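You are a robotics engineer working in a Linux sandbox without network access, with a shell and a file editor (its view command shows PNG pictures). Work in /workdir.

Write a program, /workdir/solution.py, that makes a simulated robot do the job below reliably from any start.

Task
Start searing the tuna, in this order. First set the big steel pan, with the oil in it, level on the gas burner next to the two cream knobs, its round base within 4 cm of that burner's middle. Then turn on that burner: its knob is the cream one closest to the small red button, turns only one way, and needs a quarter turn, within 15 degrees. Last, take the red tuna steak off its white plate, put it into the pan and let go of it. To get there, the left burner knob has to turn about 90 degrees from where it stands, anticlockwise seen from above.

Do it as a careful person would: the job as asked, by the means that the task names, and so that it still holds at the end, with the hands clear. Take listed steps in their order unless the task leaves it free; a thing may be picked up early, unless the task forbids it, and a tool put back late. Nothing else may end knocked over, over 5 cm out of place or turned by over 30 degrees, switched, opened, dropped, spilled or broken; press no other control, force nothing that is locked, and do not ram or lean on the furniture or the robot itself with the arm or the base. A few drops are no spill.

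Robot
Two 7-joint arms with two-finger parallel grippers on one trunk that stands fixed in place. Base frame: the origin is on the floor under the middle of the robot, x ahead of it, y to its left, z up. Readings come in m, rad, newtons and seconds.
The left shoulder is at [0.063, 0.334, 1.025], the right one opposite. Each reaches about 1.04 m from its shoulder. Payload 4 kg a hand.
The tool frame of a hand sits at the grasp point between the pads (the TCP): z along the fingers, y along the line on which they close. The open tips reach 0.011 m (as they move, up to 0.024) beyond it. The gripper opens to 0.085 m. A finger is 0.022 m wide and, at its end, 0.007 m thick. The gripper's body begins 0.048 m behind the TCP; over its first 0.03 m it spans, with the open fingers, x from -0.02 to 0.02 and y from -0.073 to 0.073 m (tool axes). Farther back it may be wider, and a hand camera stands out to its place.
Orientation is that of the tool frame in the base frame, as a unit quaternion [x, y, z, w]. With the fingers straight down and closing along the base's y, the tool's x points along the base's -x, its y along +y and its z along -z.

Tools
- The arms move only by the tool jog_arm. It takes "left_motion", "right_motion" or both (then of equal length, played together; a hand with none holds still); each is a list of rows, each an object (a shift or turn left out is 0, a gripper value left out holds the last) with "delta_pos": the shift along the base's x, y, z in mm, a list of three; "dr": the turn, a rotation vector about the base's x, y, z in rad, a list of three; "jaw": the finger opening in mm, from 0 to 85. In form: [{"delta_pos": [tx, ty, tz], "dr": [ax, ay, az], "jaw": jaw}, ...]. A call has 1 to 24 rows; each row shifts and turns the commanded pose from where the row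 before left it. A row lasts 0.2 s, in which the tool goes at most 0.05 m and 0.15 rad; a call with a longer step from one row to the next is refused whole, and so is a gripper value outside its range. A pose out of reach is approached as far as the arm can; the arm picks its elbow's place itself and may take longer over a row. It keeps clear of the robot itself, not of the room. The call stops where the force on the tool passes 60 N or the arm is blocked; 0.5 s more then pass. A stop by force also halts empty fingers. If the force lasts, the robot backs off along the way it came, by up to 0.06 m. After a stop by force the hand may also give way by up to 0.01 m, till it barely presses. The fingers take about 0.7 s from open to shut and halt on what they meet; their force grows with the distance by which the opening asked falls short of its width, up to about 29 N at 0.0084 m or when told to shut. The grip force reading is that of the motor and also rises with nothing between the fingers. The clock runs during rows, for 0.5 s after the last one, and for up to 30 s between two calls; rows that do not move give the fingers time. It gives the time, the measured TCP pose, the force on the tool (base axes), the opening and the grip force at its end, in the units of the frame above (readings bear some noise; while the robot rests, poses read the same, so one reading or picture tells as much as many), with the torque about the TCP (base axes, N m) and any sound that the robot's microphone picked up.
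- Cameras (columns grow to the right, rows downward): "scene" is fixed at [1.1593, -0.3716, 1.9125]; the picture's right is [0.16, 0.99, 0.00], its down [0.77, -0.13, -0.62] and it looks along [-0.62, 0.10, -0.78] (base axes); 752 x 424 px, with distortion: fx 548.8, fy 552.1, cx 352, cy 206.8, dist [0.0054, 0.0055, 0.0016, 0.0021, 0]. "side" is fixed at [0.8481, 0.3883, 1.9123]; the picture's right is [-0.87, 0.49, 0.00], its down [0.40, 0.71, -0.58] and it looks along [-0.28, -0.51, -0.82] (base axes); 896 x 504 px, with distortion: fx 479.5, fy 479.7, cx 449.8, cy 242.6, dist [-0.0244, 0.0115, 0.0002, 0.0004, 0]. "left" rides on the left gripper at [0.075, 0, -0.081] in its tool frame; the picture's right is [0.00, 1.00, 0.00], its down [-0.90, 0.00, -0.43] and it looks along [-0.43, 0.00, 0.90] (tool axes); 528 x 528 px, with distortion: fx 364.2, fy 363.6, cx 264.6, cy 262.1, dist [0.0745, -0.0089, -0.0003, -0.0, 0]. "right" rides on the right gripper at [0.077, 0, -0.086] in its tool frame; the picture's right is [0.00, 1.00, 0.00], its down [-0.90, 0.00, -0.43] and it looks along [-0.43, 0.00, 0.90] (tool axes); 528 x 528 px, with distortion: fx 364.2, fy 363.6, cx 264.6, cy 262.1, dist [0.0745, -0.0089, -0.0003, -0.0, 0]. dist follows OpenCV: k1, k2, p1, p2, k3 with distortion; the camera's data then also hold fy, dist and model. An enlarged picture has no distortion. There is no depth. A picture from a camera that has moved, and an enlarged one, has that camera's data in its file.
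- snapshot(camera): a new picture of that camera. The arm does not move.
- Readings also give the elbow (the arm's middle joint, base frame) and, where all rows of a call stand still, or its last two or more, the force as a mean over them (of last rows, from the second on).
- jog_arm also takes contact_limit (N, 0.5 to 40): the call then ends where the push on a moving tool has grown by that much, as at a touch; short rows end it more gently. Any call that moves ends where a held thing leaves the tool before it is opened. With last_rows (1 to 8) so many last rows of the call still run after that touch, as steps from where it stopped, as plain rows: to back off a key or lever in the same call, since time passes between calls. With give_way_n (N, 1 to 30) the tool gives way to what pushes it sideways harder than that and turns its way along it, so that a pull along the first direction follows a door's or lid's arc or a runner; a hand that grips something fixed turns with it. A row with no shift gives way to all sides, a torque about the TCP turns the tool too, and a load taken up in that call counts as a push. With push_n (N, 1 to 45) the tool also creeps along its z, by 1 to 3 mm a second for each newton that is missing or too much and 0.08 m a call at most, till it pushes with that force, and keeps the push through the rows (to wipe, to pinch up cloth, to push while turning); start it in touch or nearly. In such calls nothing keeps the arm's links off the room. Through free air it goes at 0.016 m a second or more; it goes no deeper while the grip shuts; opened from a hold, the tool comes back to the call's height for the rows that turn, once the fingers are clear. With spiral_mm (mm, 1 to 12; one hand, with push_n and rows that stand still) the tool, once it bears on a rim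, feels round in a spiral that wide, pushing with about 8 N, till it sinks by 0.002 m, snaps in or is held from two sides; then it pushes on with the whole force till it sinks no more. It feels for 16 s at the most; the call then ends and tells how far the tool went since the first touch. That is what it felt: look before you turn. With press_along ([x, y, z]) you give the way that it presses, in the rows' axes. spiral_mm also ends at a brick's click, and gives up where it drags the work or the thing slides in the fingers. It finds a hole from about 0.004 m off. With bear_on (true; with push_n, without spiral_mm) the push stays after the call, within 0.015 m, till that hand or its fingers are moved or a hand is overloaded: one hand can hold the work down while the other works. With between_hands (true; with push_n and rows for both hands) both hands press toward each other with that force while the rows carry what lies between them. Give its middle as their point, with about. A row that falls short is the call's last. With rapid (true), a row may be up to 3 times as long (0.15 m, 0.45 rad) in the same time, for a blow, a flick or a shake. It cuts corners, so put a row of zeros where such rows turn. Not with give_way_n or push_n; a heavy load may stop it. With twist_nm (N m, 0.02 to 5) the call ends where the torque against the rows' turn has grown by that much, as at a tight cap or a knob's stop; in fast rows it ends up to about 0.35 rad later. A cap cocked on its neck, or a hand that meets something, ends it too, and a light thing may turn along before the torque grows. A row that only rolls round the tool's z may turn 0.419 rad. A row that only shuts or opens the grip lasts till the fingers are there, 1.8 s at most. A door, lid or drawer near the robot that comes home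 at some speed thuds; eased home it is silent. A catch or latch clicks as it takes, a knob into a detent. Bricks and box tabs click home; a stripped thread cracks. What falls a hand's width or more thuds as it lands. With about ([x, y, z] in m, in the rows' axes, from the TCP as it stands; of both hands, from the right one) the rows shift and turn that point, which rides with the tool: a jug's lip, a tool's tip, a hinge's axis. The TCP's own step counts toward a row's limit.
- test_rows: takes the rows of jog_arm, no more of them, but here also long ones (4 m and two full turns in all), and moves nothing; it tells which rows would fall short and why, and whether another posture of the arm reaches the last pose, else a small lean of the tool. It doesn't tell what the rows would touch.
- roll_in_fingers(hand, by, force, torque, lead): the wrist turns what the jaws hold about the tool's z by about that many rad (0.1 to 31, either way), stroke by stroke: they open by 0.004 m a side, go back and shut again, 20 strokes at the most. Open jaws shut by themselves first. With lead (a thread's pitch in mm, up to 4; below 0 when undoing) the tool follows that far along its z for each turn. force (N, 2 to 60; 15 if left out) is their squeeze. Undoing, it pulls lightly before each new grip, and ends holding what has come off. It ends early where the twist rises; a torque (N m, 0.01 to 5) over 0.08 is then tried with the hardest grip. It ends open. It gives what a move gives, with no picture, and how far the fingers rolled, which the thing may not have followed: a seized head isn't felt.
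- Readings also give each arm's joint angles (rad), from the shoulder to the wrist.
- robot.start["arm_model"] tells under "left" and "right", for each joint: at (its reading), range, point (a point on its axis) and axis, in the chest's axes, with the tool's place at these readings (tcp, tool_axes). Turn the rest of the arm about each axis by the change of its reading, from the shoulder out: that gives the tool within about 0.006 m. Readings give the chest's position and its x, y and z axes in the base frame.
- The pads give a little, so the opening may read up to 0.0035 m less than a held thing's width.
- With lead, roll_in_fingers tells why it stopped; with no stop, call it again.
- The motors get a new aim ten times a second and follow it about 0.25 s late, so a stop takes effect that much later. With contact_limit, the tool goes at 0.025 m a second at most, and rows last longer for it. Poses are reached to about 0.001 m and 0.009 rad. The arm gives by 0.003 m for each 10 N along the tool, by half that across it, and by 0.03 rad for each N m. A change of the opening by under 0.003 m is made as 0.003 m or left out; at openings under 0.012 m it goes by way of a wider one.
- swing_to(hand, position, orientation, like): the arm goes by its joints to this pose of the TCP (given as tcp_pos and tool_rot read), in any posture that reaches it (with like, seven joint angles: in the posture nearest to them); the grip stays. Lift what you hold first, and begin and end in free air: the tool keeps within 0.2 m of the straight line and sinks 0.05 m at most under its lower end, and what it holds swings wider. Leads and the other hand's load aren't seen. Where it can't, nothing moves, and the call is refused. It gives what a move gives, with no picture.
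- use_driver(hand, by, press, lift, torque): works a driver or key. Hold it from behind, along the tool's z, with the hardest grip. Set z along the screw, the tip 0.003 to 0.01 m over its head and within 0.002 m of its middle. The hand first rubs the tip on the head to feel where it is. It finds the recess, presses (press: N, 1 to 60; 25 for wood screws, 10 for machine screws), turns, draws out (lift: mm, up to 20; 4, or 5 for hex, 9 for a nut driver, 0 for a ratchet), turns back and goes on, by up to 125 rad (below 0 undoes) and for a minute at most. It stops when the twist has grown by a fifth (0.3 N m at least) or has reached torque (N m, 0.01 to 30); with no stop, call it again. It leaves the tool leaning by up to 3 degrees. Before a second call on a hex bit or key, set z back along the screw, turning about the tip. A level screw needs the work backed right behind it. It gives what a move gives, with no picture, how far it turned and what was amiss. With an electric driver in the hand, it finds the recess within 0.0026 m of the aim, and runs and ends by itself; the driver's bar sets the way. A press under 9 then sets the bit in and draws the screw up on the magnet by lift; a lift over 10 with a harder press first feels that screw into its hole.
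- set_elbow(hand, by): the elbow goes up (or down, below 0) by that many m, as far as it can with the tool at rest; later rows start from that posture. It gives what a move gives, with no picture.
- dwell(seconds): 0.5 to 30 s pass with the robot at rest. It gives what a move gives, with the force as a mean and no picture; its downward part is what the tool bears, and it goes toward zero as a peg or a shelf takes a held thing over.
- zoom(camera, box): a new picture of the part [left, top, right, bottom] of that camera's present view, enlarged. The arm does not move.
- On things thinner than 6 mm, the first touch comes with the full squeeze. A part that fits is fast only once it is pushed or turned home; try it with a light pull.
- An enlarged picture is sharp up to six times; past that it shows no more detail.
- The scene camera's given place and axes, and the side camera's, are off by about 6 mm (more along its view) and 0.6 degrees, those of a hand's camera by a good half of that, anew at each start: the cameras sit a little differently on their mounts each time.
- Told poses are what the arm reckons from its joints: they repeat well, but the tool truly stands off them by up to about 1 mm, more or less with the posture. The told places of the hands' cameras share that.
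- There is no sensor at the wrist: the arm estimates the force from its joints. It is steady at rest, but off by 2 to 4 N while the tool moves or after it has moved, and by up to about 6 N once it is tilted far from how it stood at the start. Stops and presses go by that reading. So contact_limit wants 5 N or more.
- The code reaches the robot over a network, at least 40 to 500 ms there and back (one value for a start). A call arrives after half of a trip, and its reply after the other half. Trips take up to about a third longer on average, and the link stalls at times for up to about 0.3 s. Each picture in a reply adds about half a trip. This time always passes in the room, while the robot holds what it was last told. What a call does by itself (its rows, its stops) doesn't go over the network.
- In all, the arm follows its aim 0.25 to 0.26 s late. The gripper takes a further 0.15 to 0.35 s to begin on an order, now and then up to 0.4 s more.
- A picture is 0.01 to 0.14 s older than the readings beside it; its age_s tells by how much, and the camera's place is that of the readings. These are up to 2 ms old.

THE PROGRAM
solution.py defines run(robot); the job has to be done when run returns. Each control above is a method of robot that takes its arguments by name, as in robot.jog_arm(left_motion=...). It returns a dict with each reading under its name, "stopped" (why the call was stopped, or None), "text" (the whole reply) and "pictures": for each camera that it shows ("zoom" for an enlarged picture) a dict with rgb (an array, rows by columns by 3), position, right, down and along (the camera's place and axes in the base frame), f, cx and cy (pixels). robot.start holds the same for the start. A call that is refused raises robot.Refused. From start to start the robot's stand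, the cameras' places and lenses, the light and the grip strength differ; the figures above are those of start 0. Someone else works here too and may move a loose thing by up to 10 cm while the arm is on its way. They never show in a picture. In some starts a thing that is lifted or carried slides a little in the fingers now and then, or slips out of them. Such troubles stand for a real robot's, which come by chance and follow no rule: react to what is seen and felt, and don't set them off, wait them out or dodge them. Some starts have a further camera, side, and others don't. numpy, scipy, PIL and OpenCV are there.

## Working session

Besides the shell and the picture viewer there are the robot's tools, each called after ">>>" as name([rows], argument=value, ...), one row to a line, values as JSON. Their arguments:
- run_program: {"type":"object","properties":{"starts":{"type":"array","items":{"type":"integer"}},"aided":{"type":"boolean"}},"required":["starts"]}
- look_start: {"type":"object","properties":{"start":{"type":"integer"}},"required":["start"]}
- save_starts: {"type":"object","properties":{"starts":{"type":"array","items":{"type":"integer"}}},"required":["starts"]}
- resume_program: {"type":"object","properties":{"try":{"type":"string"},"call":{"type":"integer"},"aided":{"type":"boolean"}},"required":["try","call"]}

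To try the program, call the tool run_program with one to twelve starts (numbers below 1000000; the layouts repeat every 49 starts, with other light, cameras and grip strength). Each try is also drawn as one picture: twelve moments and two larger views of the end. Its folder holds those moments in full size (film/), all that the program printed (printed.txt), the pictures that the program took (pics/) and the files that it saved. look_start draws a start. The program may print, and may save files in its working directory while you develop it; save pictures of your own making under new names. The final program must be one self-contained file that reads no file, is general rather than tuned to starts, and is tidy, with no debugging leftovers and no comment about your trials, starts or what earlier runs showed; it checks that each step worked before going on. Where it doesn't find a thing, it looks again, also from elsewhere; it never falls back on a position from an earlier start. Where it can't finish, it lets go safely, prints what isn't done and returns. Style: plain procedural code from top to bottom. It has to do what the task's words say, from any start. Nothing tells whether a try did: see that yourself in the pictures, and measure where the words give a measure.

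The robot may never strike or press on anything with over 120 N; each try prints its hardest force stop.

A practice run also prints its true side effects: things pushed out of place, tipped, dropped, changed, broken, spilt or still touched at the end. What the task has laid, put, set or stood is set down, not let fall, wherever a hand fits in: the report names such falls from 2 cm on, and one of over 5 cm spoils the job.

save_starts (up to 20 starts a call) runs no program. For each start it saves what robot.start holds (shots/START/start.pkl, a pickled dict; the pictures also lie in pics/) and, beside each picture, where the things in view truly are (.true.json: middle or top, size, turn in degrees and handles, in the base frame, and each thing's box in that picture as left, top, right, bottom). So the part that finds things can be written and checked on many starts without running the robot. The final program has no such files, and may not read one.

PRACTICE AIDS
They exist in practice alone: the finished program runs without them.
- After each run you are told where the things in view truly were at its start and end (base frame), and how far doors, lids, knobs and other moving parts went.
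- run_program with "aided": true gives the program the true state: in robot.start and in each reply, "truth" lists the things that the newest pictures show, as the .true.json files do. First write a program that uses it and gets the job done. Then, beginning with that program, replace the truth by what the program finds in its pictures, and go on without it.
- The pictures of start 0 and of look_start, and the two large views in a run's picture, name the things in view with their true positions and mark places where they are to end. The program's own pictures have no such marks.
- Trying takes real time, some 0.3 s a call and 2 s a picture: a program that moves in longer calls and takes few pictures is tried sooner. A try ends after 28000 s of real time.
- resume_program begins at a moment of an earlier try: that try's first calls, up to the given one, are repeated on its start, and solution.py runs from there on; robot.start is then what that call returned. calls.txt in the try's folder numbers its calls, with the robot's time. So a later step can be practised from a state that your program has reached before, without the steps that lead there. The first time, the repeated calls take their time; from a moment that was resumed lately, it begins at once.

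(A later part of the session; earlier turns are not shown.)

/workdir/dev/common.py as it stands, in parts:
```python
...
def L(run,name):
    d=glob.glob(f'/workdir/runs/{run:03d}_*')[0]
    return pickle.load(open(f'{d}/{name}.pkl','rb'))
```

```bash
cd /workdir/dev && cat p2_vis.py p4_stove.py
```

```text
# ---------------------------------------------------------------- geometry

def wrap(angle):
    return (angle + np.pi) % (2 * np.pi) - np.pi


def heading(angle):
    return np.stack([np.cos(angle), np.sin(angle), np.zeros_like(angle)], -1)


def bearing(vector):
    return np.arctan2(vector[1], vector[0])


def gap(a, b):
    """Distance between two points, seen from above."""
    return np.hypot(a[0] - b[0], a[1] - b[1])


def at_height(point, z):
    return np.array([point[0], point[1], z])


def tool_rotation(yaw, pitch=0.0, roll=0.0):
    """Fingers down, the camera looking toward the bearing yaw; pitch leans the wrist that way."""
    return Rotation.from_euler("ZXY", [yaw, roll, pitch]) * FINGERS_DOWN


def tip_length(opening):
    """How far the fingertips reach beyond the TCP."""
    return np.interp(opening, [0.0, 0.03, 0.06, OPEN], [0.024, 0.023, 0.018, 0.011])


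# ---------------------------------------------------------------- pictures

def project(pic, points):
    """Pixels of points; those behind or far beside the camera land outside the picture."""
    rays = points - pic["position"]
    depth = np.maximum(rays @ pic["along"], 1e-4)
    x, y = np.clip(rays @ pic["right"] / depth, -1.5, 1.5), np.clip(rays @ pic["down"] / depth, -1.5, 1.5)
    k1, k2, p1, p2, k3 = pic.get("dist", np.zeros(5))
    r2 = x * x + y * y
    gain = 1 + r2 * (k1 + r2 * (k2 + r2 * k3))
    u = x * gain + 2 * p1 * x * y + p2 * (r2 + 2 * x * x)
    v = y * gain + 2 * p2 * x * y + p1 * (r2 + 2 * y * y)
    return np.stack([pic["f"] * u + pic["cx"], pic.get("fy", pic["f"]) * v + pic["cy"]], -1)


def remounted(pic, error):
    """The picture with its camera shifted and turned by error, six numbers in the camera's axes."""
    axes = np.array([pic["right"], pic["down"], pic["along"]]).T
    right, down, along = (axes @ Rotation.from_rotvec(error[3:]).as_matrix()).T
    return dict(pic, position=pic["position"] + axes @ error[:3], right=right, down=down, along=along)


def without_hands(pic, readings):
    """The picture with a mask, "free", of the pixels that no gripper covers."""
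    free = np.ones(pic["rgb"].shape[:2], np.uint8)
    for hand in HANDS:
        tcp, turn = np.array(readings[hand + "_tcp_pos"]), Rotation.from_quat(readings[hand + "_tool_rot"])
        half = readings[hand + "_gripper_width"] / 2
        tip = tip_length(2 * half)
        pad = [(0.014, half - 0.003, tip + 0.003), (0.014, half + 0.011, tip + 0.003)]
        joint = [(0.017, half - 0.004, tip - 0.042), (0.017, half + 0.022, tip - 0.038)]
        root = [(0.021, 0.002, -0.07), (0.021, 0.075, -0.06)]
        parts = [[(sx * x, side * y, z) for x, y, z in part for sx in (-1, 1)]
                 for part in (pad + joint, joint + root) for side in (-1, 1)]
        parts.append([(x, y, z) for x in (-0.02, 0.02) for y in (-0.07, 0.07) for z in (-0.052, -0.07)])
        if np.linalg.norm(pic["position"] - tcp) > 0.14:
            parts.append([(x, y, z) for x in (-0.05, 0.1) for y in (-0.06, 0.06) for z in (-0.06, -0.35)])
        for part in parts:
            cv2.fillConvexPoly(free, cv2.convexHull(project(pic, tcp + turn.apply(part)).astype(np.int32)), 0)
    return dict(pic, free=free)


def level_grid(centre, reach, cell):
    """Points of a level square around centre; rows run along x, columns along y."""
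    steps = np.arange(-round(reach / cell), round(reach / cell) + 1) * cell
    x, y = np.meshgrid(steps, steps, indexing="ij")
    return centre + np.stack([x, y, np.zeros_like(x)], -1)


def sample(pic, grid, cell):
    """The colours that the picture shows at a grid of points, and which of these it sees."""
    distance = np.linalg.norm(grid[::4, ::4] - pic["position"], axis=-1).min()
    rgb = cv2.GaussianBlur(pic["rgb"].astype(np.float32), (0, 0), max(0.4, 0.35 * cell * pic["f"] / distance))
    pixels = project(pic, grid).astype(np.float32)
    view = cv2.remap(rgb, pixels, None, cv2.INTER_LINEAR, borderMode=cv2.BORDER_REPLICATE)
    return view, cv2.remap(pic["free"], pixels, None, cv2.INTER_NEAREST) > 0


def edge_field(view, seen):
    """Edges as complex numbers: the size tends to 1 on a clear edge, the phase is twice its normal's angle."""
    light = np.log(cv2.GaussianBlur(view, (0, 0), 0.8) + 20)
    along_rows, along_columns = np.gradient(light, axis=(0, 1))
    squares = (along_rows + 1j * along_columns) ** 2
    return squares.mean(-1) / (np.abs(squares).mean(-1) + 0.03 ** 2) * ndimage.binary_erosion(seen, iterations=2)


def redness(view):
    """High on red; near or below 0 on grey, cream, gold and brown, in warm and in cold light."""
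    return (view[..., 0] - 2 * view[..., 1] + view[..., 2]) / (view.sum(-1) + 60)


def peak(score):
    return np.unravel_index(np.argmax(score), score.shape)


# ---------------------------------------------------------------- finding things

def counter_height(pics, middle):
    """The height of the level plane on which the pictures agree best."""
    heights, agreement = np.arange(0.7, 1.1, 0.008), []
    for z in heights:
        grid, layers = level_grid(at_height(middle, z), 0.6, 0.008), []
        for pic in pics:
            view, seen = sample(pic, grid, 0.008)
            light = np.log(view.mean(-1) + 20)
            layers.append((cv2.GaussianBlur(light, (0, 0), 1) - cv2.GaussianBlur(light, (0, 0), 4), seen))
        total = 0.0
        for i, (a, a_seen) in enumerate(layers):
            for b, b_seen in layers[:i]:
                both = a_seen & b_seen
                total += a[both] @ b[both] / (np.linalg.norm(a[both]) * np.linalg.norm(b[both]) + 10)
        agreement.append(total)
    return heights[np.argmax(agreement)]


def ring_support(pic, grid, cell, radius, width):
    """For each grid point as a ring's middle: the share of the ring that lies on an edge, and that in sight."""
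    view, seen = sample(pic, grid, cell)
    edges = edge_field(view, seen)
    offsets = level_grid(np.zeros(3), radius + width + 3 * cell, cell) @ np.array([1, 1j, 0])
    ring = sum(np.exp(-0.5 * ((np.abs(offsets) - radius + side * width / 2) / cell) ** 2) for side in (-1, 1))
    ring /= ring.sum()
    normals = ring * np.exp(2j * np.angle(offsets))
    support = cv2.filter2D(edges.real, -1, normals.real) + cv2.filter2D(edges.imag, -1, normals.imag)
    return support, cv2.filter2D(seen.astype(np.float32), -1, ring)


def spot_rings(pics, middle, radius, width=0.0, count=3):
    """Rough middles of the likeliest level rings anywhere on the counter, the best first."""
    cell = 0.003
    grid = level_grid(middle, 0.85, cell)
    support, in_sight = 0.0, 0.7
    for pic in pics:
        found, seen = ring_support(pic, grid, cell, radius, width)
        support = support + 0.8 * ndimage.maximum_filter(found, 13) + 0.2 * found
        in_sight = in_sight + seen
    score, places = support / in_sight, []
    for _ in range(count):
        places.append(grid[peak(score)])
        score[np.linalg.norm(grid - places[-1], axis=-1) < 0.07] = -1
    return places


def fit_ring(pics, guess, reach, radius, width=0.0, cell=0.001):
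    """The middle of a level ring within reach of guess, and the share of its visible part that was found."""
    grid = level_grid(guess, reach + radius + 0.01, cell)
    support, in_sight = np.sum([ring_support(pic, grid, cell, radius, width) for pic in pics], 0)
    score = cv2.GaussianBlur(support, (0, 0), 1) / (in_sight + 0.3)
    score[np.linalg.norm(grid - guess, axis=-1) > reach] = -1
    best = peak(score)
    return grid[best], support[best] / max(in_sight[best], 0.25)


def handle_direction(pics, rim):
    """Bearing of the pan's long handle from its middle, and how clearly the handle's two edges show."""
    angles, radii = np.arange(0, 360, 0.5) * DEG, np.arange(HANDLE_LINE[0, 0], HANDLE_LINE[-1, 0], 0.002)
    rise = np.interp(radii, *HANDLE_LINE.T) - PAN_HEIGHT
    grid = rim + heading(angles)[:, None] * radii[:, None] + rise[:, None] * UP
    support, in_sight = 0.0, 0.3
    for pic in pics:
        view, seen = sample(pic, grid, 0.002)
        radial = ndimage.uniform_filter(edge_field(view, seen).real, (11, 15), mode=("wrap", "nearest"))
        support = support + ndimage.maximum_filter1d(radial.mean(1), 9, mode="wrap")
        in_sight = in_sight + seen.mean(1)
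    score = ndimage.gaussian_filter1d(support / in_sight, 4, mode="wrap")
    return angles[np.argmax(score)], score.max()


def find_stripe(pic, knob_top):
    """Middle and direction (either way along it) of the red stripe on a knob's bar, or None."""
    cell = 0.0004
    grid = level_grid(knob_top, 0.042, cell)
    view, seen = sample(pic, grid, cell)
    view = cv2.GaussianBlur(view, (0, 0), 1.5)
    red = view[..., 0] - 2 * view[..., 1] + view[..., 2]
    red = (red - cv2.GaussianBlur(red, (0, 0), 10)) * seen
    labels, _ = ndimage.label(red > 0.4 * red.max())
    stripe = labels == labels[peak(red)]
    if red.max() < 8 or stripe.sum() < 40 or not seen[ndimage.binary_dilation(stripe, iterations=3)].all():
        return None
    weights = red[stripe] - 0.4 * red.max()
    spread, axes = np.linalg.eigh(np.cov(grid[stripe][:, :2].T, aweights=weights))
    if not 0.002 ** 2 < spread[1] < 0.005 ** 2 or spread[0] > spread[1] / 4:
        return None
    return np.average(grid[stripe], 0, weights), bearing(axes[:, 1])


def find_button(pics, middle):
    """The small round red thing near middle that most pictures agree on, or None."""
    cell, found = 0.001, []
    grid = level_grid(middle, 0.2, cell)
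    for pic in pics:
        view, seen = sample(pic, grid, cell)
        red = ndimage.binary_opening((redness(view) > 0.12) & seen, iterations=3)
        labels, count = ndimage.label(red)
        for label in range(1, count + 1):
            points = grid[labels == label]
            if len(points) > 100 and np.linalg.norm(points - points.mean(0), axis=1).max() < 0.018:
                found.append(points.mean(0))
    groups = [[other for other in found if gap(other, one) < 0.012] for one in found]
    best = max(groups, key=len, default=[])
    return np.mean(best, 0) if len(best) >= 2 else None


def find_steak(pic, guess, reach, cell):
    """Grid points, at the height of guess, of the broadest red patch within reach, or None."""
    grid = level_grid(guess, reach, cell)
    view, seen = sample(pic, grid, cell)
    view = cv2.GaussianBlur(view, (0, 0), 1)
    brown = view[..., 1] - view[..., 2] > 0.25 * (view[..., 0] - view[..., 1])
    red = ndimage.binary_opening((redness(view) > 0.11) & ~brown & seen, iterations=2)
    labels, count = ndimage.label(ndimage.binary_fill_holes(red))
    depth = ndimage.distance_transform_edt(labels) * cell
    best, best_score = None, 0.005
    for label in range(1, count + 1):
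        patch = labels == label
        points, inner_radius = grid[patch], depth[patch].max()
        outer_radius = np.linalg.norm(points - points.mean(0), axis=1).max()
        score = inner_radius * np.median(redness(view[patch]))
        if inner_radius > 0.02 and outer_radius < 0.1 and score > best_score:
            best, best_score = points, score
    return best


# ---------------------------------------------------------------- the stove

def calibrate(pics, knob_tops):
    """The left camera's mounting error and the places of both knobs' stripes, from several views; or None."""
    sightings = []
    for pic in pics:
        for knob, top in enumerate(knob_tops):
            stripe = find_stripe(pic, top)
            if stripe:
                sightings.append((pic, knob, project(pic, stripe[0])))

    def misfit(unknowns):
        error, stripes = unknowns[:6], unknowns[6:].reshape(2, 3)
        pixels = [project(remounted(pic, error), stripes[knob]) - pixel for pic, knob, pixel in sightings]
        return np.append(pixels, error / [0.006, 0.006, 0.015, 0.01, 0.01, 0.01])

    while all(sum(knob == which for _, knob, _ in sightings) >= 4 for which in (0, 1)):
        fit = least_squares(misfit, np.append(np.zeros(6), knob_tops), x_scale=0.001)
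        misses = np.linalg.norm(fit.fun[:-6].reshape(-1, 2), axis=1)
        if misses.max() < 3:
            return fit.x[:6], fit.x[6:].reshape(2, 3)
        del sightings[np.argmax(misses)]
    return None


def survey_knobs(rig, dials):
    """Looks at two supposed knobs from all round and calibrates the left camera on them. The stove, or None."""
    tops = [dial + KNOB_HEIGHT * UP for dial in dials]
    middle = np.mean(tops, 0)
    along = heading(bearing(tops[1] - tops[0]))
    across = np.cross(UP, along)
    rig["mount_error"] = np.zeros(6)
    views = [(0.06 * across, 0.32, -125, -0.1), (0.02 * along, 0.23, -95, -0.25), (-0.05 * along, 0.3, -60, 0.3),
             (0.05 * across, 0.36, -10, 0.4), (-0.05 * across, 0.22, 25, 0.05), (0.05 * along, 0.31, 65, 0.3),
             (0 * along, 0.22, 105, 0.1)]
    pics = [look(rig, "left", middle + aside, distance, turn * DEG, pitch) for aside, distance, turn, pitch in views]
    calibration = calibrate(pics, tops)
    if calibration is None:
        return None
    rig["mount_error"], stripes = calibration
    pics = [remounted(pic, rig["mount_error"]) for pic in pics]
    counter = stripes[:, 2].mean() - KNOB_HEIGHT
    button = find_button(pics, at_height(middle, counter + BUTTON_HEIGHT))
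    rings = [fit_ring(pics, at_height(stripe, counter + 0.001), 0.02, DIAL_RADIUS, cell=0.0005) for stripe in stripes]
    if button is None or min(share for _, share in rings) < 0.4:
        return None
    knob, other = sorted((at_height(dial, counter + KNOB_HEIGHT) for dial, _ in rings), key=lambda top: gap(top, button))
    pointers = [pointer for pointer in (knob_pointer(pic, knob) for pic in pics) if pointer is not None]
    if not pointers:
        return None
    off = pointers[0] + np.median(wrap(np.array(pointers) - pointers[0]))
    return {"counter": counter, "knob": knob, "other_knob": other, "button": button, "off": off}


def knob_pointer(pic, knob):
    """The bearing toward which a knob's stripe points, or None."""
    stripe = find_stripe(pic, knob)
    if stripe is None or not 0.005 < gap(stripe[0], knob) < 0.018:
        return None
    middle, angle = stripe
    return angle if heading(angle) @ (middle - knob) > 0 else angle + np.pi


def survey_burner(rig, stove, pics):
    """The middle of the grate's top on the burner next to the knobs, or None."""
    knobs = at_height((stove["knob"] + stove["other_knob"]) / 2, stove["counter"])

    def darkness(pic, middle):
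        grid = level_grid(middle, 1.3 * BURNER_RADIUS, 0.004)
        view, seen = sample(pic, grid, 0.004)
        radius = np.linalg.norm(grid - middle, axis=-1) / BURNER_RADIUS
        inside, around = seen & (radius < 0.9), seen & (radius > 1.1)
        return 1 - np.median(view[inside]) / (np.median(view[around]) + 1) if inside.any() and around.any() else 0.0

    guesses = [guess for guess in spot_rings(pics, knobs, BURNER_RADIUS, count=8) if 0.14 < gap(guess, knobs) < 0.33]
    for guess in guesses:
        if max(darkness(pic, guess) for pic in pics) < 0.4:
            continue
        close = [look(rig, "left", guess, 0.33, turn * DEG, 0.35) for turn in (50, 0)]
        middle, share = fit_ring(close, guess, 0.06, BURNER_RADIUS)
        if share > 0.4 and darkness(close[-1], middle) > 0.4:
            return middle + GRATE_HEIGHT * UP
    return None


def survey_stove(rig):
    """Measures the counter's height, the knobs, the button and the burner. None if they can't be found."""
    ahead = np.array([0.6, 0.0, 0.0])
    pics = [without_hands(pic, rig["now"]) for pic in rig["robot"].start["pictures"].values()]
    for _ in range(2):
        ahead = at_height(ahead, counter_height(pics, ahead))
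        dials = spot_rings(pics, ahead, DIAL_RADIUS, count=5)
        pairs = [(a, b) for i, a in enumerate(dials) for b in dials[:i] if 2 * DIAL_RADIUS < gap(a, b) < 0.16]
        stand_by(rig, ["right"])
        for pair in pairs[:2]:
            stove = survey_knobs(rig, sorted(pair, key=lambda dial: dial[0]))
            burner = stove and survey_burner(rig, stove, pics)
            if burner is not None:
                return dict(stove, burner=burner, travel=stove["counter"] + TRAVEL_HEIGHT)
        pics = [look(rig, "left", ahead + [-0.1, y, 0.0], 0.42) for y in (-0.1, 0.1, 0.3)]
        stand_by(rig, ["left"])
        pics += overview(rig)
    return None
```

```bash
cd /workdir/dev && cat p5_pan.py wrap.py build.sh common.py; ls ../runs
```

```text
# ---------------------------------------------------------------- step 1: the pan

def fit_rim(pics, guess, reach):
    """The middle of the pan's rim within reach of guess, or None."""
    rim, share = fit_ring(pics, guess, reach, PAN_RADIUS, PAN_RIM_WIDTH)
    return rim if share > 0.36 else None


def locate_pan(rig, stove):
    """The middle of the pan's rim and the bearing of its long handle, or None."""
    level = stove["burner"] + PAN_HEIGHT * UP
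    stand_by(rig, HANDS)
    for _ in range(2):
        pics = overview(rig) + [photo(rig, hand) for hand in HANDS]
        for guess in spot_rings(pics, level, PAN_RADIUS, PAN_RIM_WIDTH):
            if gap(guess, level) > 0.45:
                continue
            close = look(rig, "right", guess, 0.32, pitch=0.35)
            rim = fit_rim([close], guess, 0.13)
            if rim is not None and gap(rim, guess) < 0.035:
                return rim, handle_direction(pics + [close], rim)[0]
            if rim is not None:
                break
        stand_by(rig, HANDS)
    return None


def rim_pose(rim, angle, side, pitch):
    """The pose that pinches the pan's wall at that bearing from its middle."""
    position = rim + (PAN_RADIUS - 0.002) * heading(angle) - RIM_GRIP_DEPTH * UP
    return position, tool_rotation(angle + side * np.pi / 2, pitch, side * PAN_FLARE)


def choose_rim_grips(rim, handle, goal):
    """(angle, side, pitch) for each hand: the pan balances between them, and both reach it here and at goal."""
    def strain(hand, grip):
        position, rotation = rim_pose(rim, *grip)
        total = 0.3 * grip[2]
        for place in (position, position + goal - rim):
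            reach = np.linalg.norm(place - WRIST_TO_TCP * rotation.apply(UP) - SHOULDER[hand])
            twist = abs(wrap(grip[0] + grip[1] * np.pi / 2 - easy_yaw(hand, place)))
            total += 30 * max(reach - EASY_REACH, 0.0, 0.36 - reach) + 0.2 * twist ** 2
        return total

    best, least = None, np.inf
    for left in np.arange(30, 170, 4) * DEG:
        chord = bearing(PAN_BALANCE * heading(handle) - PAN_RADIUS * heading(left))
        angles = {"left": left, "right": 2 * chord - left + np.pi}
        if not all(28 * DEG < abs(wrap(angle - handle)) < 146 * DEG for angle in angles.values()):
            continue
        grips = {hand: min(((angles[hand], side, pitch * DEG) for side in (-1, 1) for pitch in range(10, 46, 5)),
                           key=lambda grip: strain(hand, grip)) for hand in HANDS}
        total = sum(strain(hand, grips[hand]) for hand in HANDS)
        if total < least:
            best, least = grips, total
    return best


def grip_pan(rig, stove, rim, handle):
    """Pinches the pan's wall with both hands. The middle of the rim as it is held, or None."""
    grips = choose_rim_grips(rim, handle, at_height(stove["burner"], rim[2]))
    poses = {hand: rim_pose(rim, *grips[hand]) for hand in HANDS}
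    for hand in reversed(HANDS):
        position, rotation = poses[hand]
        if not move(rig, {hand: (at_height(position, stove["travel"] + 0.01), rotation)}, opening=0.055):
            return None
    for tolerance in (0.025, 0.015):
        seen = fit_rim([photo(rig, hand) for hand in HANDS], rim, 0.13)
        if seen is None or gap(seen, rim) > tolerance:
            return None
        if tcp(rig, "left")[2] > rim[2]:
            rim = (rim + seen) / 2
            if not move(rig, {hand: rim_pose(rim, *grips[hand]) for hand in HANDS}, step=0.005, contact_limit=9):
                return None
    set_jaws(rig, HANDS, 0.0)
    return rim if holds_pan(rig) else None


def holds_pan(rig):
    return all(0.002 < rig["now"][hand + "_gripper_width"] < 0.02 for hand in HANDS)


def borne_weight(rig):
    return -sum(rig["now"][hand + "_contact_force"][2] for hand in HANDS)


def carry_pan(rig, stove, rim):
    """Lifts the gripped pan, takes it as far toward the burner as the grip holds, and sets it down there."""
    heights, unloaded = {hand: tcp(rig, hand)[2] for hand in HANDS}, borne_weight(rig)
    lifted = shift(rig, HANDS, PAN_LIFT * UP, step=0.006, eased=True)
    if lifted and holds_pan(rig) and borne_weight(rig) > unloaded + 5:
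        # A little away from the knob, which leaves the gripper room to turn it.
        goal = stove["burner"] + 0.005 * heading(bearing(stove["burner"] - stove["knob"]))
        shift(rig, HANDS, at_height(goal - rim, 0.0), step=0.022, eased=True)
    drop = min(tcp(rig, hand)[2] - heights[hand] for hand in HANDS) + 0.002
    if not shift(rig, HANDS, -drop * UP, step=0.002, contact_limit=9):
        for hand in HANDS:
            drop = tcp(rig, hand)[2] - heights[hand]
            if drop > 0.003:
                shift(rig, [hand], -drop * UP, step=0.0015, contact_limit=7)


def pan_on_burner(rig, stove):
    """The middle of the pan's rim if the pan stands flat and well centred on the burner, else None."""
    level = stove["burner"] + PAN_HEIGHT * UP
    rims = [fit_rim([look(rig, "left", level, 0.31, turn * DEG, 0.5)], level, 0.13) for turn in (-40, 60)]
    if any(rim is None for rim in rims):
        return None
    # A pan that leans on something has its rim too high, and the two views then disagree.
    rim = np.mean(rims, 0)
    return rim if gap(*rims) < 0.006 and gap(rim, level) < 0.025 else None


def set_pan_on_burner(rig, stove):
    """The middle of the pan's rim once it stands on the burner, or None."""
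    for _ in range(TRIES):
        pan = locate_pan(rig, stove)
        if pan is None:
            continue
        rim = grip_pan(rig, stove, *pan)
        if rim is not None:
            carry_pan(rig, stove, rim)
        set_jaws(rig, HANDS, 0.055)
        rise(rig, HANDS, stove["travel"] + 0.04)
        if rim is not None:
            stand_by(rig, ["right"])
            rim = pan_on_burner(rig, stove)
            if rim is not None and gap(rim, stove["knob"]) > PAN_RADIUS + 0.077:
                return rim
    return None


# ---------------------------------------------------------------- step 2: the knob

def knob_setting(rig, stove):
    """How far the knob is turned anticlockwise from where it stood, or None if its stripe isn't seen."""
    for distance, turn, pitch in ((0.22, 60, 0.2), (0.26, 10, 0.05), (0.26, 100, 0.4)):
        pointer = knob_pointer(look(rig, "left", stove["knob"], distance, turn * DEG, pitch), stove["knob"])
        if pointer is not None:
            return wrap(pointer - stove["off"] - np.pi / 2) + np.pi / 2
    return None


def turn_burner_on(rig, stove):
    """Gives the knob a quarter turn. True once it is seen to stand there."""
    knob = stove["knob"]
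    for attempt in range(TRIES + 1):
        setting = knob_setting(rig, stove)
        if setting is None:
            return False
        missing = np.pi / 2 - setting
        if abs(missing) < 8 * DEG or attempt == TRIES:
            return abs(missing) < 12 * DEG
        # Of the two ways to take the bar, use the one that keeps the wrist in the middle of its range.
        yaw = min((stove["off"] + setting + half for half in (0, np.pi)),
                  key=lambda angle: abs(wrap(angle + missing / 4 - easy_yaw("left", knob))))
        rotation = tool_rotation(yaw)
        move(rig, {"left": (at_height(knob, stove["travel"]), rotation)}, opening=0.032)
        move(rig, {"left": (knob + 0.06 * UP, rotation)})
        move(rig, {"left": (knob + 0.01 * UP, rotation)}, step=0.003, contact_limit=7)
        if tcp(rig, "left")[2] < knob[2] + 0.016 and gap(tcp(rig, "left"), knob) < 0.004:
            set_jaws(rig, ["left"], 0.0)
            if 0.006 < rig["now"]["left_gripper_width"] < 0.02:
                count = int(abs(missing) / 0.1) + 1
                jog(rig, {"left": [{"dr": [0.0, 0.0, missing / count]}] * count}, twist_nm=1.2)
            set_jaws(rig, ["left"], 0.032)
        rise(rig, ["left"], stove["travel"])


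# ==== development wrapper
import pickle as _pk, types as _ty, time as _tm
_LOG = []; _OUT = open('log.txt', 'w'); _T = {}
def _fmt(v):
    if isinstance(v, np.ndarray):
        return str(np.round(v, 4).tolist()) if v.size <= 12 else 'pts%d@%s' % (len(v), np.round(v.reshape(-1, v.shape[-1]).mean(0), 4).tolist())
    if isinstance(v, dict): return '{' + ' '.join('%s:%s' % (k, _fmt(x)) for k, x in v.items()) + '}'
    if isinstance(v, (tuple, list)): return '(' + ', '.join(_fmt(x) for x in v) + ')'
    if isinstance(v, (float, np.floating)): return '%.4f' % v
    return str(v)
def _say(*a): print(*a, file=_OUT, flush=True)
def _trace(name):
    f = globals()[name]
    def g(*a, **k):
        r = f(*a, **k); _say('  =', name, _fmt(r)); return r
    globals()[name] = g
for _n in 'counter_height calibrate survey_stove fit_ring handle_direction locate_pan choose_rim_grips grip_pan pan_on_burner knob_setting measure_steak choose_steak_grip steak_still_there holds_steak pick_steak carry_steak lies_in_pan'.split():
    if _n in globals(): _trace(_n)
_run = run
def run(robot):
    import sys
    def method(name):
        def m(**k):
            r = getattr(robot, name)(**k)
            f, who = sys._getframe(1), []
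            while f and f.f_code.co_name not in ('sear', 'run'):
                if f.f_code.co_name not in ('g', 'jog', 'photo', '<listcomp>'): who.append(f.f_code.co_name)
                f = f.f_back
            s = '%d %s ' % (len(_LOG), '<'.join(who[:2]))
            _LOG.append((name, k, {a: (b if a != 'pictures' else {c: dict(p, rgb=cv2.imencode('.png', p['rgb'])[1]) for c, p in b.items()}) for a, b in r.items()}))
            if 'left_tcp_pos' in r:
                s += 't%.0f' % r['t']
                for h in HANDS:
                    if h + '_motion' in k or k.get('hand') == h or name == 'dwell':
                        s += ' | %s %s F%s M%s w%s g%s' % (h[0], r[h + '_tcp_pos'], r[h + '_contact_force'], r[h + '_moment'], r[h + '_gripper_width'], r[h + '_grasp_force'])
                for l in r['text'].split('\n'):
                    if not l.startswith(('left_', 'right_', 't:', 'chest', 'left joints allow', 'right joints allow')): s += '\n  !! ' + l[:170]
            else: s += name + ' ' + k.get('camera', '')
            _say(s.replace(', ', ','))
            tr = r.get('truth') or []
            for t in (tr['things'] if isinstance(tr, dict) else tr):
                if t['name'] in ('saute pan', 'tuna steak', 'peppered tuna plate'):
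                    key = t['name'] + str('top' in t); v = {a: b for a, b in t.items() if a in ('centre', 'top', 'tilt', 'yaw', 'top_z')}
                    if _T.get(key) != v: _T[key] = v; _say('  TRUE', t['name'], v)
            return r
        return m
    proxy = _ty.SimpleNamespace(start=robot.start, Refused=robot.Refused, **{n: method(n) for n in ('jog_arm', 'snapshot', 'dwell', 'zoom', 'test_rows', 'swing_to', 'set_elbow')})
    if _NOSIDE: proxy.start = dict(robot.start, pictures={c: p for c, p in robot.start['pictures'].items() if c != 'side'})
    _LOG.append(('start', {}, proxy.start))
    try: _run(proxy)
    finally: _pk.dump(_LOG, open('log.pkl', 'wb'))
#!/bin/bash
# build.sh final | dev [noside 0/1] [extra file]
cd /workdir/dev; cat p[1-6]_*.py > core.py
if [ "$1" = final ]; then cp core.py ../solution.py; else (cat core.py $3; echo "_NOSIDE = ${2:-1}"; cat wrap.py) > ../solution.py; fi
python3 -m py_compile ../solution.py && wc -l core.py
import json,glob,pickle,os
import numpy as np,cv2
from mont import mont
def starts(): return sorted(int(x) for x in os.listdir('/workdir/shots'))
def truth(i):
    T={}
    for f in glob.glob(f'/workdir/shots/{i}/pics/*.true.json'):
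        for t in json.load(open(f))['things']:
            T[t['name']+('T' if 'top' in t else '')]=t
    return T
def start(i): return pickle.load(open(f'/workdir/shots/{i}/start.pkl','rb'))
from base import project
def ortho(c,ctr,z,half,res,grid=None):
    n=int(2*half/res)
    a=(np.arange(n)-(n-1)/2)*res
    X,Y=np.meshgrid(ctr[0]+a,ctr[1]+a,indexing='ij')
    uv=project(c,np.stack([X,Y,X*0+z],-1)).astype(np.float32)
    im=cv2.remap(np.ascontiguousarray(c['rgb'][...,::-1]),uv[...,0],uv[...,1],cv2.INTER_CUBIC)
    if grid:
        for g in np.arange(-int(half/grid),int(half/grid)+1):
            k=int(round(g*grid/res+(n-1)/2))
            o=im.copy()
            cv2.line(o,(k,0),(k,n),(255,255,0) if g else (0,255,0),1);cv2.line(o,(0,k),(n,k),(255,255,0) if g else (0,255,0),1)
            im=cv2.addWeighted(im,.65,o,.35,0)
    return im
def L(run,name):
    d=glob.glob(f'/workdir/runs/{run:03d}_*')[0]
    return pickle.load(open(f'{d}/{name}.pkl','rb'))
004_start0
005_start0
006_start0
007_start0
008_start0
009_start0
010_start2
```

```bash
cd /workdir/runs/010_start2 && ls; cat printed.txt | tail -20; wc log.txt; tail -n 110 log.txt | cut -c1-230
```

```text
calls.txt
film
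film.png
log.pkl
log.txt
pics
printed.txt
solution.py
Done: the tuna lies in the pan on the lit burner.
  494  3986 35871 log.txt
  = lies_in_pan False
  = choose_steak_grip ([0.3296, 0.3075, 0.9624], 3.4034)
219 move<pick_steak t363 | l [0.3302,0.3081,1.0608] F[0.5,0.8,-0.5] M[-0.22,0.01,0.09] w0.0853 g0.0
220 move<pick_steak t365 | l [0.329,0.3076,1.0001] F[1.3,0.7,0.7] M[-0.29,0.06,0.15] w0.0853 g0.1
221 steak_still_there<pick_steak snapshot left
  = steak_still_there True
222 move<pick_steak t370 | l [0.3288,0.3071,0.9604] F[-0.1,0.5,1.1] M[-0.25,-0.11,0.06] w0.0853 g0.0
223 pick_steak<put_steak_in_pan t372 | l [0.3288,0.3072,0.9642] F[1.4,0.4,1.7] M[-0.1,0.17,-0.07] w0.0732 g1.7
  TRUE tuna steak {'centre': [0.362, 0.312, 0.942], 'top_z': 0.964}
224 squeeze_steak<pick_steak t373 | l [0.3293,0.3071,0.9657] F[0.5,-0.7,1.4] M[-0.06,0.13,-0.07] w0.0684 g3.2
  !! stopped in row 2 (left hand): the held thing left the tool; the commanded pose is now the measured one
  TRUE tuna steak {'centre': [0.363, 0.312, 0.942], 'top_z': 0.965}
225 squeeze_steak<pick_steak t375 | l [0.3291,0.3069,0.9672] F[-0.5,1.0,1.6] M[-0.25,-0.13,-0.06] w0.0656 g3.1
226 squeeze_steak<pick_steak t377 | l [0.3293,0.3068,0.9693] F[-1.0,-1.0,5.1] M[-0.01,-0.05,0.03] w0.0548 g9.6
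  TRUE tuna steak {'centre': [0.363, 0.312, 0.942], 'top_z': 0.966}
227 holds_steak<pick_steak snapshot left
  = holds_steak True
  = pick_steak 0.0600
228 shift<carry_steak t380 | l [0.3291,0.3072,1.0109] F[0.3,1.4,0.3] M[-0.32,0.07,-0.15] w0.0592 g0.1
  !! stopped in row 8 (left hand): the held thing left the tool; the commanded pose is now the measured one
  TRUE tuna steak {'centre': [0.36, 0.311, 0.943], 'top_z': 0.966}
229 holds_steak<carry_steak snapshot left
  = holds_steak False
  = carry_steak False
230 set_jaws<put_steak_in_pan t382 | l [0.3293,0.3071,1.0109] F[1.1,1.7,0.5] M[-0.39,0.14,-0.11] w0.0853 g0.1
  TRUE tuna steak {'centre': [0.36, 0.311, 0.943], 'top_z': 0.965}
231 shift<rise t383 | l [0.3286,0.307,1.0603] F[0.3,0.5,0.2] M[-0.12,0.04,-0.04] w0.0853 g0.0
232 move<look t386 | l [0.2301,0.3173,1.085] F[-0.8,1.6,0.0] M[-0.28,-0.03,-0.13] w0.0853 g0.1
233 look<measure_steak snapshot left
234 move<look t388 | l [0.3152,0.3141,1.075] F[-0.5,2.6,-0.7] M[-0.56,-0.09,-0.12] w0.0853 g0.1
235 look<measure_steak snapshot left
  = measure_steak pts11983@[0.357, 0.3132, 0.9559]
  = lies_in_pan False
  = choose_steak_grip ([0.328, 0.3052, 0.9559], 3.4558)
236 move<pick_steak t390 | l [0.3279,0.3052,1.0608] F[0.1,1.4,-0.4] M[-0.34,0.03,0.07] w0.0853 g0.0
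237 move<pick_steak t392 | l [0.3278,0.3052,0.9936] F[-0.4,0.2,0.2] M[-0.08,-0.13,0.03] w0.0853 g0.1
238 steak_still_there<pick_steak snapshot left
  = steak_still_there True
239 move<pick_steak t397 | l [0.328,0.3051,0.9542] F[0.7,0.5,0.4] M[-0.13,0.05,-0.04] w0.0853 g0.1
240 pick_steak<put_steak_in_pan t398 | l [0.3278,0.3056,0.9577] F[0.0,0.9,1.8] M[-0.19,-0.03,-0.04] w0.0736 g2.4
  TRUE tuna steak {'centre': [0.362, 0.311, 0.942], 'top_z': 0.964}
241 squeeze_steak<pick_steak t400 | l [0.3279,0.3055,0.9588] F[1.1,1.3,2.2] M[-0.25,0.14,-0.12] w0.0692 g4.1
  TRUE tuna steak {'centre': [0.362, 0.311, 0.942], 'top_z': 0.965}
242 squeeze_steak<pick_steak t402 | l [0.3277,0.3055,0.96] F[0.0,1.7,3.1] M[-0.3,-0.02,-0.09] w0.0656 g4.9
  TRUE tuna steak {'centre': [0.362, 0.312, 0.942], 'top_z': 0.965}
243 squeeze_steak<pick_steak t403 | l [0.3278,0.3053,0.9609] F[0.7,1.8,2.9] M[-0.28,0.09,-0.04] w0.0624 g7.3
  TRUE tuna steak {'centre': [0.362, 0.312, 0.942], 'top_z': 0.966}
244 holds_steak<pick_steak snapshot left
  = holds_steak True
  = pick_steak 0.0600
245 shift<carry_steak t406 | l [0.3284,0.3052,1.0108] F[0.8,0.5,-2.1] M[-0.19,-0.02,0.03] w0.0608 g2.9
  TRUE tuna steak {'centre': [0.354, 0.309, 0.969], 'top_z': 1.023}
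246 holds_steak<carry_steak snapshot left
  TRUE tuna steak {'centre': [0.354, 0.309, 0.969], 'top_z': 1.022}
  = holds_steak True
247 squeeze_steak<carry_steak t408 | l [0.3278,0.3056,1.0116] F[0.5,0.3,-2.3] M[-0.19,0.03,0.01] w0.0572 g5.0
  TRUE tuna steak {'centre': [0.353, 0.309, 0.968], 'top_z': 1.022}
248 squeeze_steak<carry_steak t410 | l [0.3278,0.3056,1.0121] F[0.8,0.8,-2.2] M[-0.18,0.08,-0.02] w0.054 g6.3
  TRUE tuna steak {'centre': [0.353, 0.309, 0.968], 'top_z': 1.021}
249 squeeze_steak<carry_steak t412 | l [0.3277,0.3052,1.0133] F[0.3,0.7,-2.2] M[-0.17,-0.05,0.02] w0.0508 g6.9
  TRUE tuna steak {'centre': [0.353, 0.309, 0.968], 'top_z': 1.02}
250 squeeze_steak<carry_steak t414 | l [0.3281,0.3054,1.014] F[0.7,1.0,-1.2] M[-0.22,0.07,0.01] w0.0467 g9.0
  TRUE tuna steak {'centre': [0.353, 0.309, 0.967], 'top_z': 1.019}
251 shift<carry_steak t416 | l [0.3272,0.3057,1.1072] F[0.8,2.1,-2.9] M[-0.5,0.09,-0.06] w0.0456 g5.4
  TRUE tuna steak {'centre': [0.332, 0.304, 1.045], 'top_z': 1.118}
252 holds_steak<carry_steak snapshot left
  TRUE tuna steak {'centre': [0.332, 0.304, 1.045], 'top_z': 1.117}
  = holds_steak True
253 squeeze_steak<carry_steak t418 | l [0.3275,0.3056,1.1076] F[0.6,1.0,-2.2] M[-0.24,0.1,-0.13] w0.0428 g7.4
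  TRUE tuna steak {'centre': [0.332, 0.304, 1.044], 'top_z': 1.117}
254 shift<carry_steak t424 | l [0.4504,-0.0888,1.1076] F[0.1,0.2,-1.6] M[-0.17,0.07,-0.05] w0.0423 g6.8
  TRUE tuna steak {'centre': [0.453, -0.09, 1.043], 'top_z': 1.117}
255 holds_steak<carry_steak snapshot left
  TRUE tuna steak {'centre': [0.454, -0.091, 1.044], 'top_z': 1.117}
  = holds_steak True
256 move<lay_steak t426 | l [0.4501,-0.0894,1.0404] F[-1.1,1.8,6.7] M[-0.46,-0.05,0.03] w0.0432 g8.6
  TRUE tuna steak {'centre': [0.454, -0.091, 0.984], 'top_z': 1.053}
257 move<lay_steak t429 | l [0.4191,-0.0986,0.9804] F[1.2,2.3,5.6] M[-0.37,0.04,-0.01] w0.0396 g1.3
  !! stopped in row 8 (left hand): the held thing left the tool; the commanded pose is now the measured one
  TRUE tuna steak {'centre': [0.468, -0.099, 0.95], 'top_z': 0.97}
258 move<lay_steak t431 | l [0.4192,-0.099,0.9797] F[-0.2,1.1,5.7] M[-0.21,-0.11,0.05] w0.0396 g1.5
  !! stopped in row 7 (left hand): the force on the tool changed by as much as was asked; the commanded pose now lies on the row's line,as far along as the tool got
  TRUE tuna steak {'centre': [0.468, -0.099, 0.95], 'top_z': 0.969}
259 set_jaws<lay_steak t434 | l [0.4197,-0.0986,0.9808] F[-0.2,0.6,-0.6] M[-0.18,-0.1,0.02] w0.0853 g0.1
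  TRUE tuna steak {'centre': [0.468, -0.099, 0.95], 'top_z': 0.967}
260 shift<lay_steak t435 | l [0.4056,-0.1027,0.9801] F[-0.3,0.6,0.7] M[-0.14,-0.06,0.05] w0.0853 g0.0
  = carry_steak True
261 set_jaws<put_steak_in_pan t436 | l [0.4059,-0.1026,0.98] F[-0.3,0.3,0.6] M[-0.09,-0.06,0.05] w0.0853 g0.1
262 shift<rise t438 | l [0.4061,-0.1025,1.0611] F[0.6,0.7,0.3] M[-0.17,0.1,0.01] w0.0853 g0.2
263 move<look t441 | l [0.3434,-0.0243,1.0842] F[0.0,2.1,1.7] M[-0.28,0.1,-0.02] w0.0853 g0.1
264 look<measure_steak snapshot left
  = measure_steak None
265 shift<rise t443 | l [0.3435,-0.024,1.1054] F[-0.3,1.8,-0.6] M[-0.38,-0.11,-0.16] w0.0853 g0.0
266 move<stand_by t446 | l [0.3636,0.3338,1.2148] F[0.7,0.2,0.6] M[-0.04,0.03,-0.1] w0.0853 g0.1
267 overview<locate_steak snapshot scene
268 move<look t450 | l [0.3867,-0.014,1.0846] F[0.4,2.4,0.5] M[-0.4,0.06,-0.19] w0.0853 g0.0
269 look<measure_steak snapshot left
270 move<look t452 | l [0.439,-0.0681,1.0768] F[1.3,2.1,-0.2] M[-0.35,0.11,-0.12] w0.0853 g0.1
271 look<measure_steak snapshot left
  = measure_steak pts13715@[0.4684, -0.0994, 0.9569]
  = lies_in_pan True
  = lies_in_pan True
272 move<look t456 | l [0.4417,0.0108,1.1874] F[0.8,1.1,0.5] M[-0.14,0.1,-0.03] w0.0853 g0.1
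273 look<pan_on_burner snapshot left
  = fit_ring ([0.4411, -0.0913, 0.9993], 0.6880)
274 move<look t460 | l [0.3493,-0.1093,1.1895] F[0.2,0.4,-0.6] M[-0.22,0.0,-0.09] w0.0853 g0.0
275 look<pan_on_burner snapshot left
  = fit_ring ([0.4421, -0.0933, 0.9993], 0.7364)
  = pan_on_burner [0.4416, -0.0923, 0.9993]
276 move<stand_by t464 | l [0.3619,0.3336,1.2136] F[0.5,0.6,0.2] M[-0.14,0.11,-0.04] w0.0853 g0.0
```

```bash
cd /workdir/runs/010_start2 && grep -n "TRUE saute\|TRUE pepp" log.txt | cut -c1-150 | tail -20; grep -n "left the tool\|carry_steak False\|choose_steak" log.txt | cut -c1-120; head -c 1500 calls.txt; ls film pics | head -40
```

```text
3:  TRUE saute pan {'centre': [0.357, -0.406, 0.993], 'yaw': -142.0, 'tilt': 0}
5:  TRUE saute pan {'top': [0.435, -0.345, 0.935], 'yaw': -90.0}
6:  TRUE peppered tuna plate {'centre': [0.465, 0.335, 0.922], 'yaw': -70.0, 'tilt': 0}
51:  TRUE saute pan {'centre': [0.358, -0.405, 0.993], 'yaw': -142.0, 'tilt': 0}
54:  TRUE saute pan {'centre': [0.358, -0.405, 1.018], 'yaw': -142.0, 'tilt': 0}
55:  TRUE saute pan {'top': [0.436, -0.344, 0.96], 'yaw': -90.0}
57:  TRUE saute pan {'centre': [0.364, -0.153, 1.018], 'yaw': -142.0, 'tilt': 0}
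58:  TRUE saute pan {'top': [0.441, -0.092, 0.96], 'yaw': -90.0}
60:  TRUE saute pan {'centre': [0.365, -0.153, 0.993], 'yaw': -142.0, 'tilt': 0}
61:  TRUE saute pan {'top': [0.442, -0.092, 0.935], 'yaw': -90.0}
63:  TRUE saute pan {'top': [0.442, -0.093, 0.935], 'yaw': -90.0}
96:  = choose_steak_grip ([0.5044, 0.3208, 0.9272], 5.7596)
120:  !! stopped in row 6 (left hand): the held thing left the tool; the commanded pose is now the measured one
124:  = carry_steak False
132:  = choose_steak_grip ([0.405, 0.3492, 0.9415], 2.8798)
148:  !! stopped in row 8 (left hand): the held thing left the tool; the commanded pose is now the measured one
152:  = carry_steak False
162:  = choose_steak_grip ([0.4424, 0.2909, 0.9269], 4.6600)
194:  !! stopped in row 5 (left hand): the held thing left the tool; the commanded pose is now the measured one
198:  = carry_steak False
206:  = choose_steak_grip ([0.4606, 0.2655, 0.9354], 4.8695)
240:  !! stopped in row 2 (left hand): the held thing left the tool; the commanded pose is now the measured one
247:  = carry_steak False
255:  = choose_steak_grip ([0.4143, 0.3028, 0.9389], 3.1416)
288:  !! stopped in row 2 (left hand): the held thing left the tool; the commanded pose is now the measured one
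297:  = carry_steak False
305:  = choose_steak_grip ([0.41, 0.3167, 0.9374], 3.0369)
332:  !! stopped in row 6 (left hand): the held thing left the tool; the commanded pose is now the measured one
337:  = carry_steak False
346:  = choose_steak_grip ([0.3715, 0.3362, 0.9491], 0.4189)
373:  !! stopped in row 5 (left hand): the held thing left the tool; the commanded pose is now the measured one
377:  = carry_steak False
386:  = choose_steak_grip ([0.3296, 0.3075, 0.9624], 3.4034)
395:  !! stopped in row 2 (left hand): the held thing left the tool; the commanded pose is now the measured one
404:  !! stopped in row 8 (left hand): the held thing left the tool; the commanded pose is now the measured one
408:  = carry_steak False
418:  = choose_steak_grip ([0.328, 0.3052, 0.9559], 3.4558)
463:  !! stopped in row 8 (left hand): the held thing left the tool; the commanded pose is now the measured one
1 6.5 s jog_arm
2 7.7 s jog_arm
3 9.6 s jog_arm
4 9.9 s snapshot
5 11.6 s jog_arm
6 11.8 s snapshot
7 14.1 s jog_arm
8 14.3 s snapshot
9 17.0 s jog_arm
10 17.3 s snapshot
11 19.9 s jog_arm
12 20.2 s snapshot
13 23.4 s jog_arm
14 23.7 s snapshot
15 25.8 s jog_arm
16 26.0 s snapshot
17 30.3 s jog_arm
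18 30.6 s snapshot
19 33.0 s jog_arm
20 33.3 s snapshot
21 37.0 s jog_arm
22 37.2 s snapshot
23 37.6 s snapshot
24 38.0 s snapshot
25 39.5 s jog_arm
26 39.8 s snapshot
27 42.0 s jog_arm
28 46.5 s jog_arm
29 46.8 s snapshot
30 47.2 s snapshot
31 52.0 s jog_arm
32 52.3 s snapshot
33 52.7 s snapshot
34 54.9 s jog_arm
35 57.3 s jog_arm
36 61.8 s jog_arm
37 65.4 s jog_arm
38 68.9 s jog_arm
39 70.9 s jog_arm
40 73.0 s jog_arm
41 76.1 s jog_arm
42 76.3 s snapshot
43 80.5 s jog_arm
44 80.8 s snapshot
45 83.2 s jog_arm
46 83.4 s snapshot
47 85.5 s jog_arm
48 86.7 s jog_arm
49 90.8 s jog_arm
50 92.3 s jog_arm
51 96.3 s jog_arm
52 98.0 s jog_arm
53 100.0 s jog_arm
54 102.3 s jog_arm
55 102.6 s snapshot
56 103.9 s jog_arm
57 106.8 s jog_arm
58 107.0 s snapshot
59 108.7 s jog_arm
60 109.0 s snapshot
61 111.2 s jog_arm
62 111.5 s snapshot
63 113.5 s jog_arm
64 115.4 s jog_arm
65 115.6 s snapshot
66 120.5 s jog_arm
67 122.2 s jog_arm
68 123.8 s jog_arm
69 125.6 s jog_arm
70 127.2 s jog_arm
71 129.1 s jog_arm
72 129.3 s snapshot
73 132.9 s jog_arm
74 133.2 s snapshot
75 135.2 s jog_arm
76 135.4 s snapshot
77 137.3 s jog_arm
78 140.0 s jog_arm
79 140.3 s snapshot
80 141.8 s jog_arm
81 142.1 s snapsfilm:
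00_0s.png
01_23s.png
02_47s.png
03_71s.png
04_96s.png
05_121s.png
06_161s.png
07_203s.png
08_251s.png
09_314s.png
10_390s.png
11_464s.png

pics:
000_left.json
000_left.png
000_right.json
000_right.png
000_scene.json
000_scene.png
000_side.json
000_side.png
005_left.json
005_left.png
008_left.json
008_left.png
010_left.json
010_left.png
013_left.json
013_left.png
015_left.json
015_left.png
018_left.json
018_left.png
020_left.json
020_left.png
023_left.json
023_left.png
025_left.json
```

View /workdir/runs/010_start2/film.png

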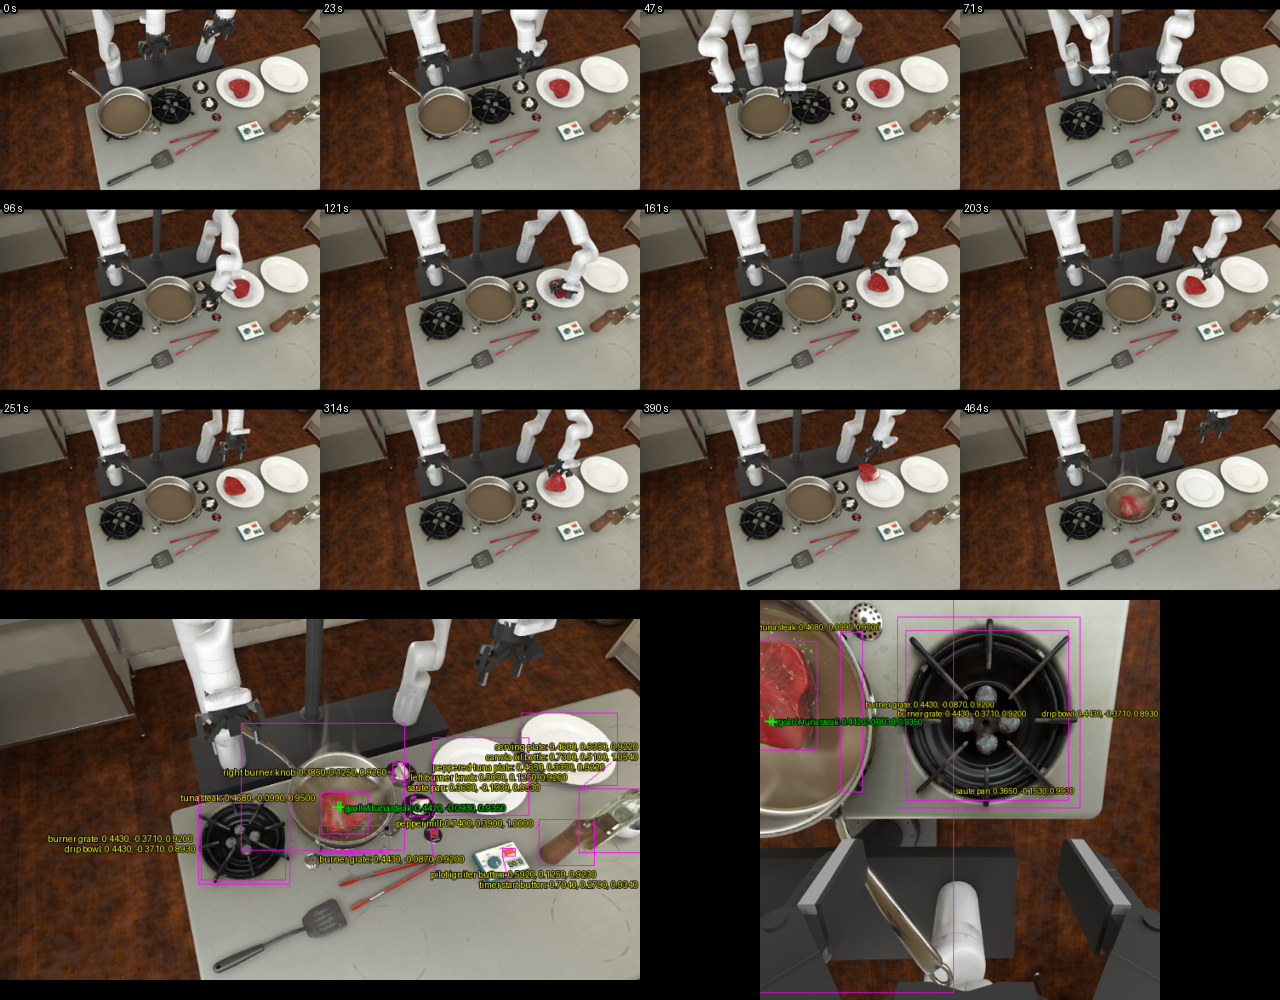

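```bash
cd /workdir/dev && cat mont.py; python3 -c "
from common import *
lg=L(10,'log')
ims=[]
for i in (255,264,267,269,273,275):
    for c,p in lg[i][2]['pictures'].items():
        im=cv2.imdecode(p['rgb'],1)[...,::-1]; ims.append(cv2.resize(np.ascontiguousarray(im),(528,528)) if c!='scene' else cv2.resize(np.ascontiguousarray(im[130:330,300:500]),(528,528)))
cv2.imwrite('/tmp/a.png',np.vstack([np.hstack(ims[:3]),np.hstack(ims[3:])]))
"
```

```text
import cv2,numpy as np,sys
def mont(ims,cols,w=None,labels=None):
    o=[]
    for i,im in enumerate(ims):
        if w: im=cv2.resize(im,(w[0],w[1]),interpolation=cv2.INTER_AREA)
        im=im.copy()
        if labels: cv2.putText(im,str(labels[i]),(4,18),0,0.6,(0,255,255),2)
        o.append(im)
    while len(o)%cols: o.append(o[0]*0)
    return np.vstack([np.hstack(o[i:i+cols]) for i in range(0,len(o),cols)])
```

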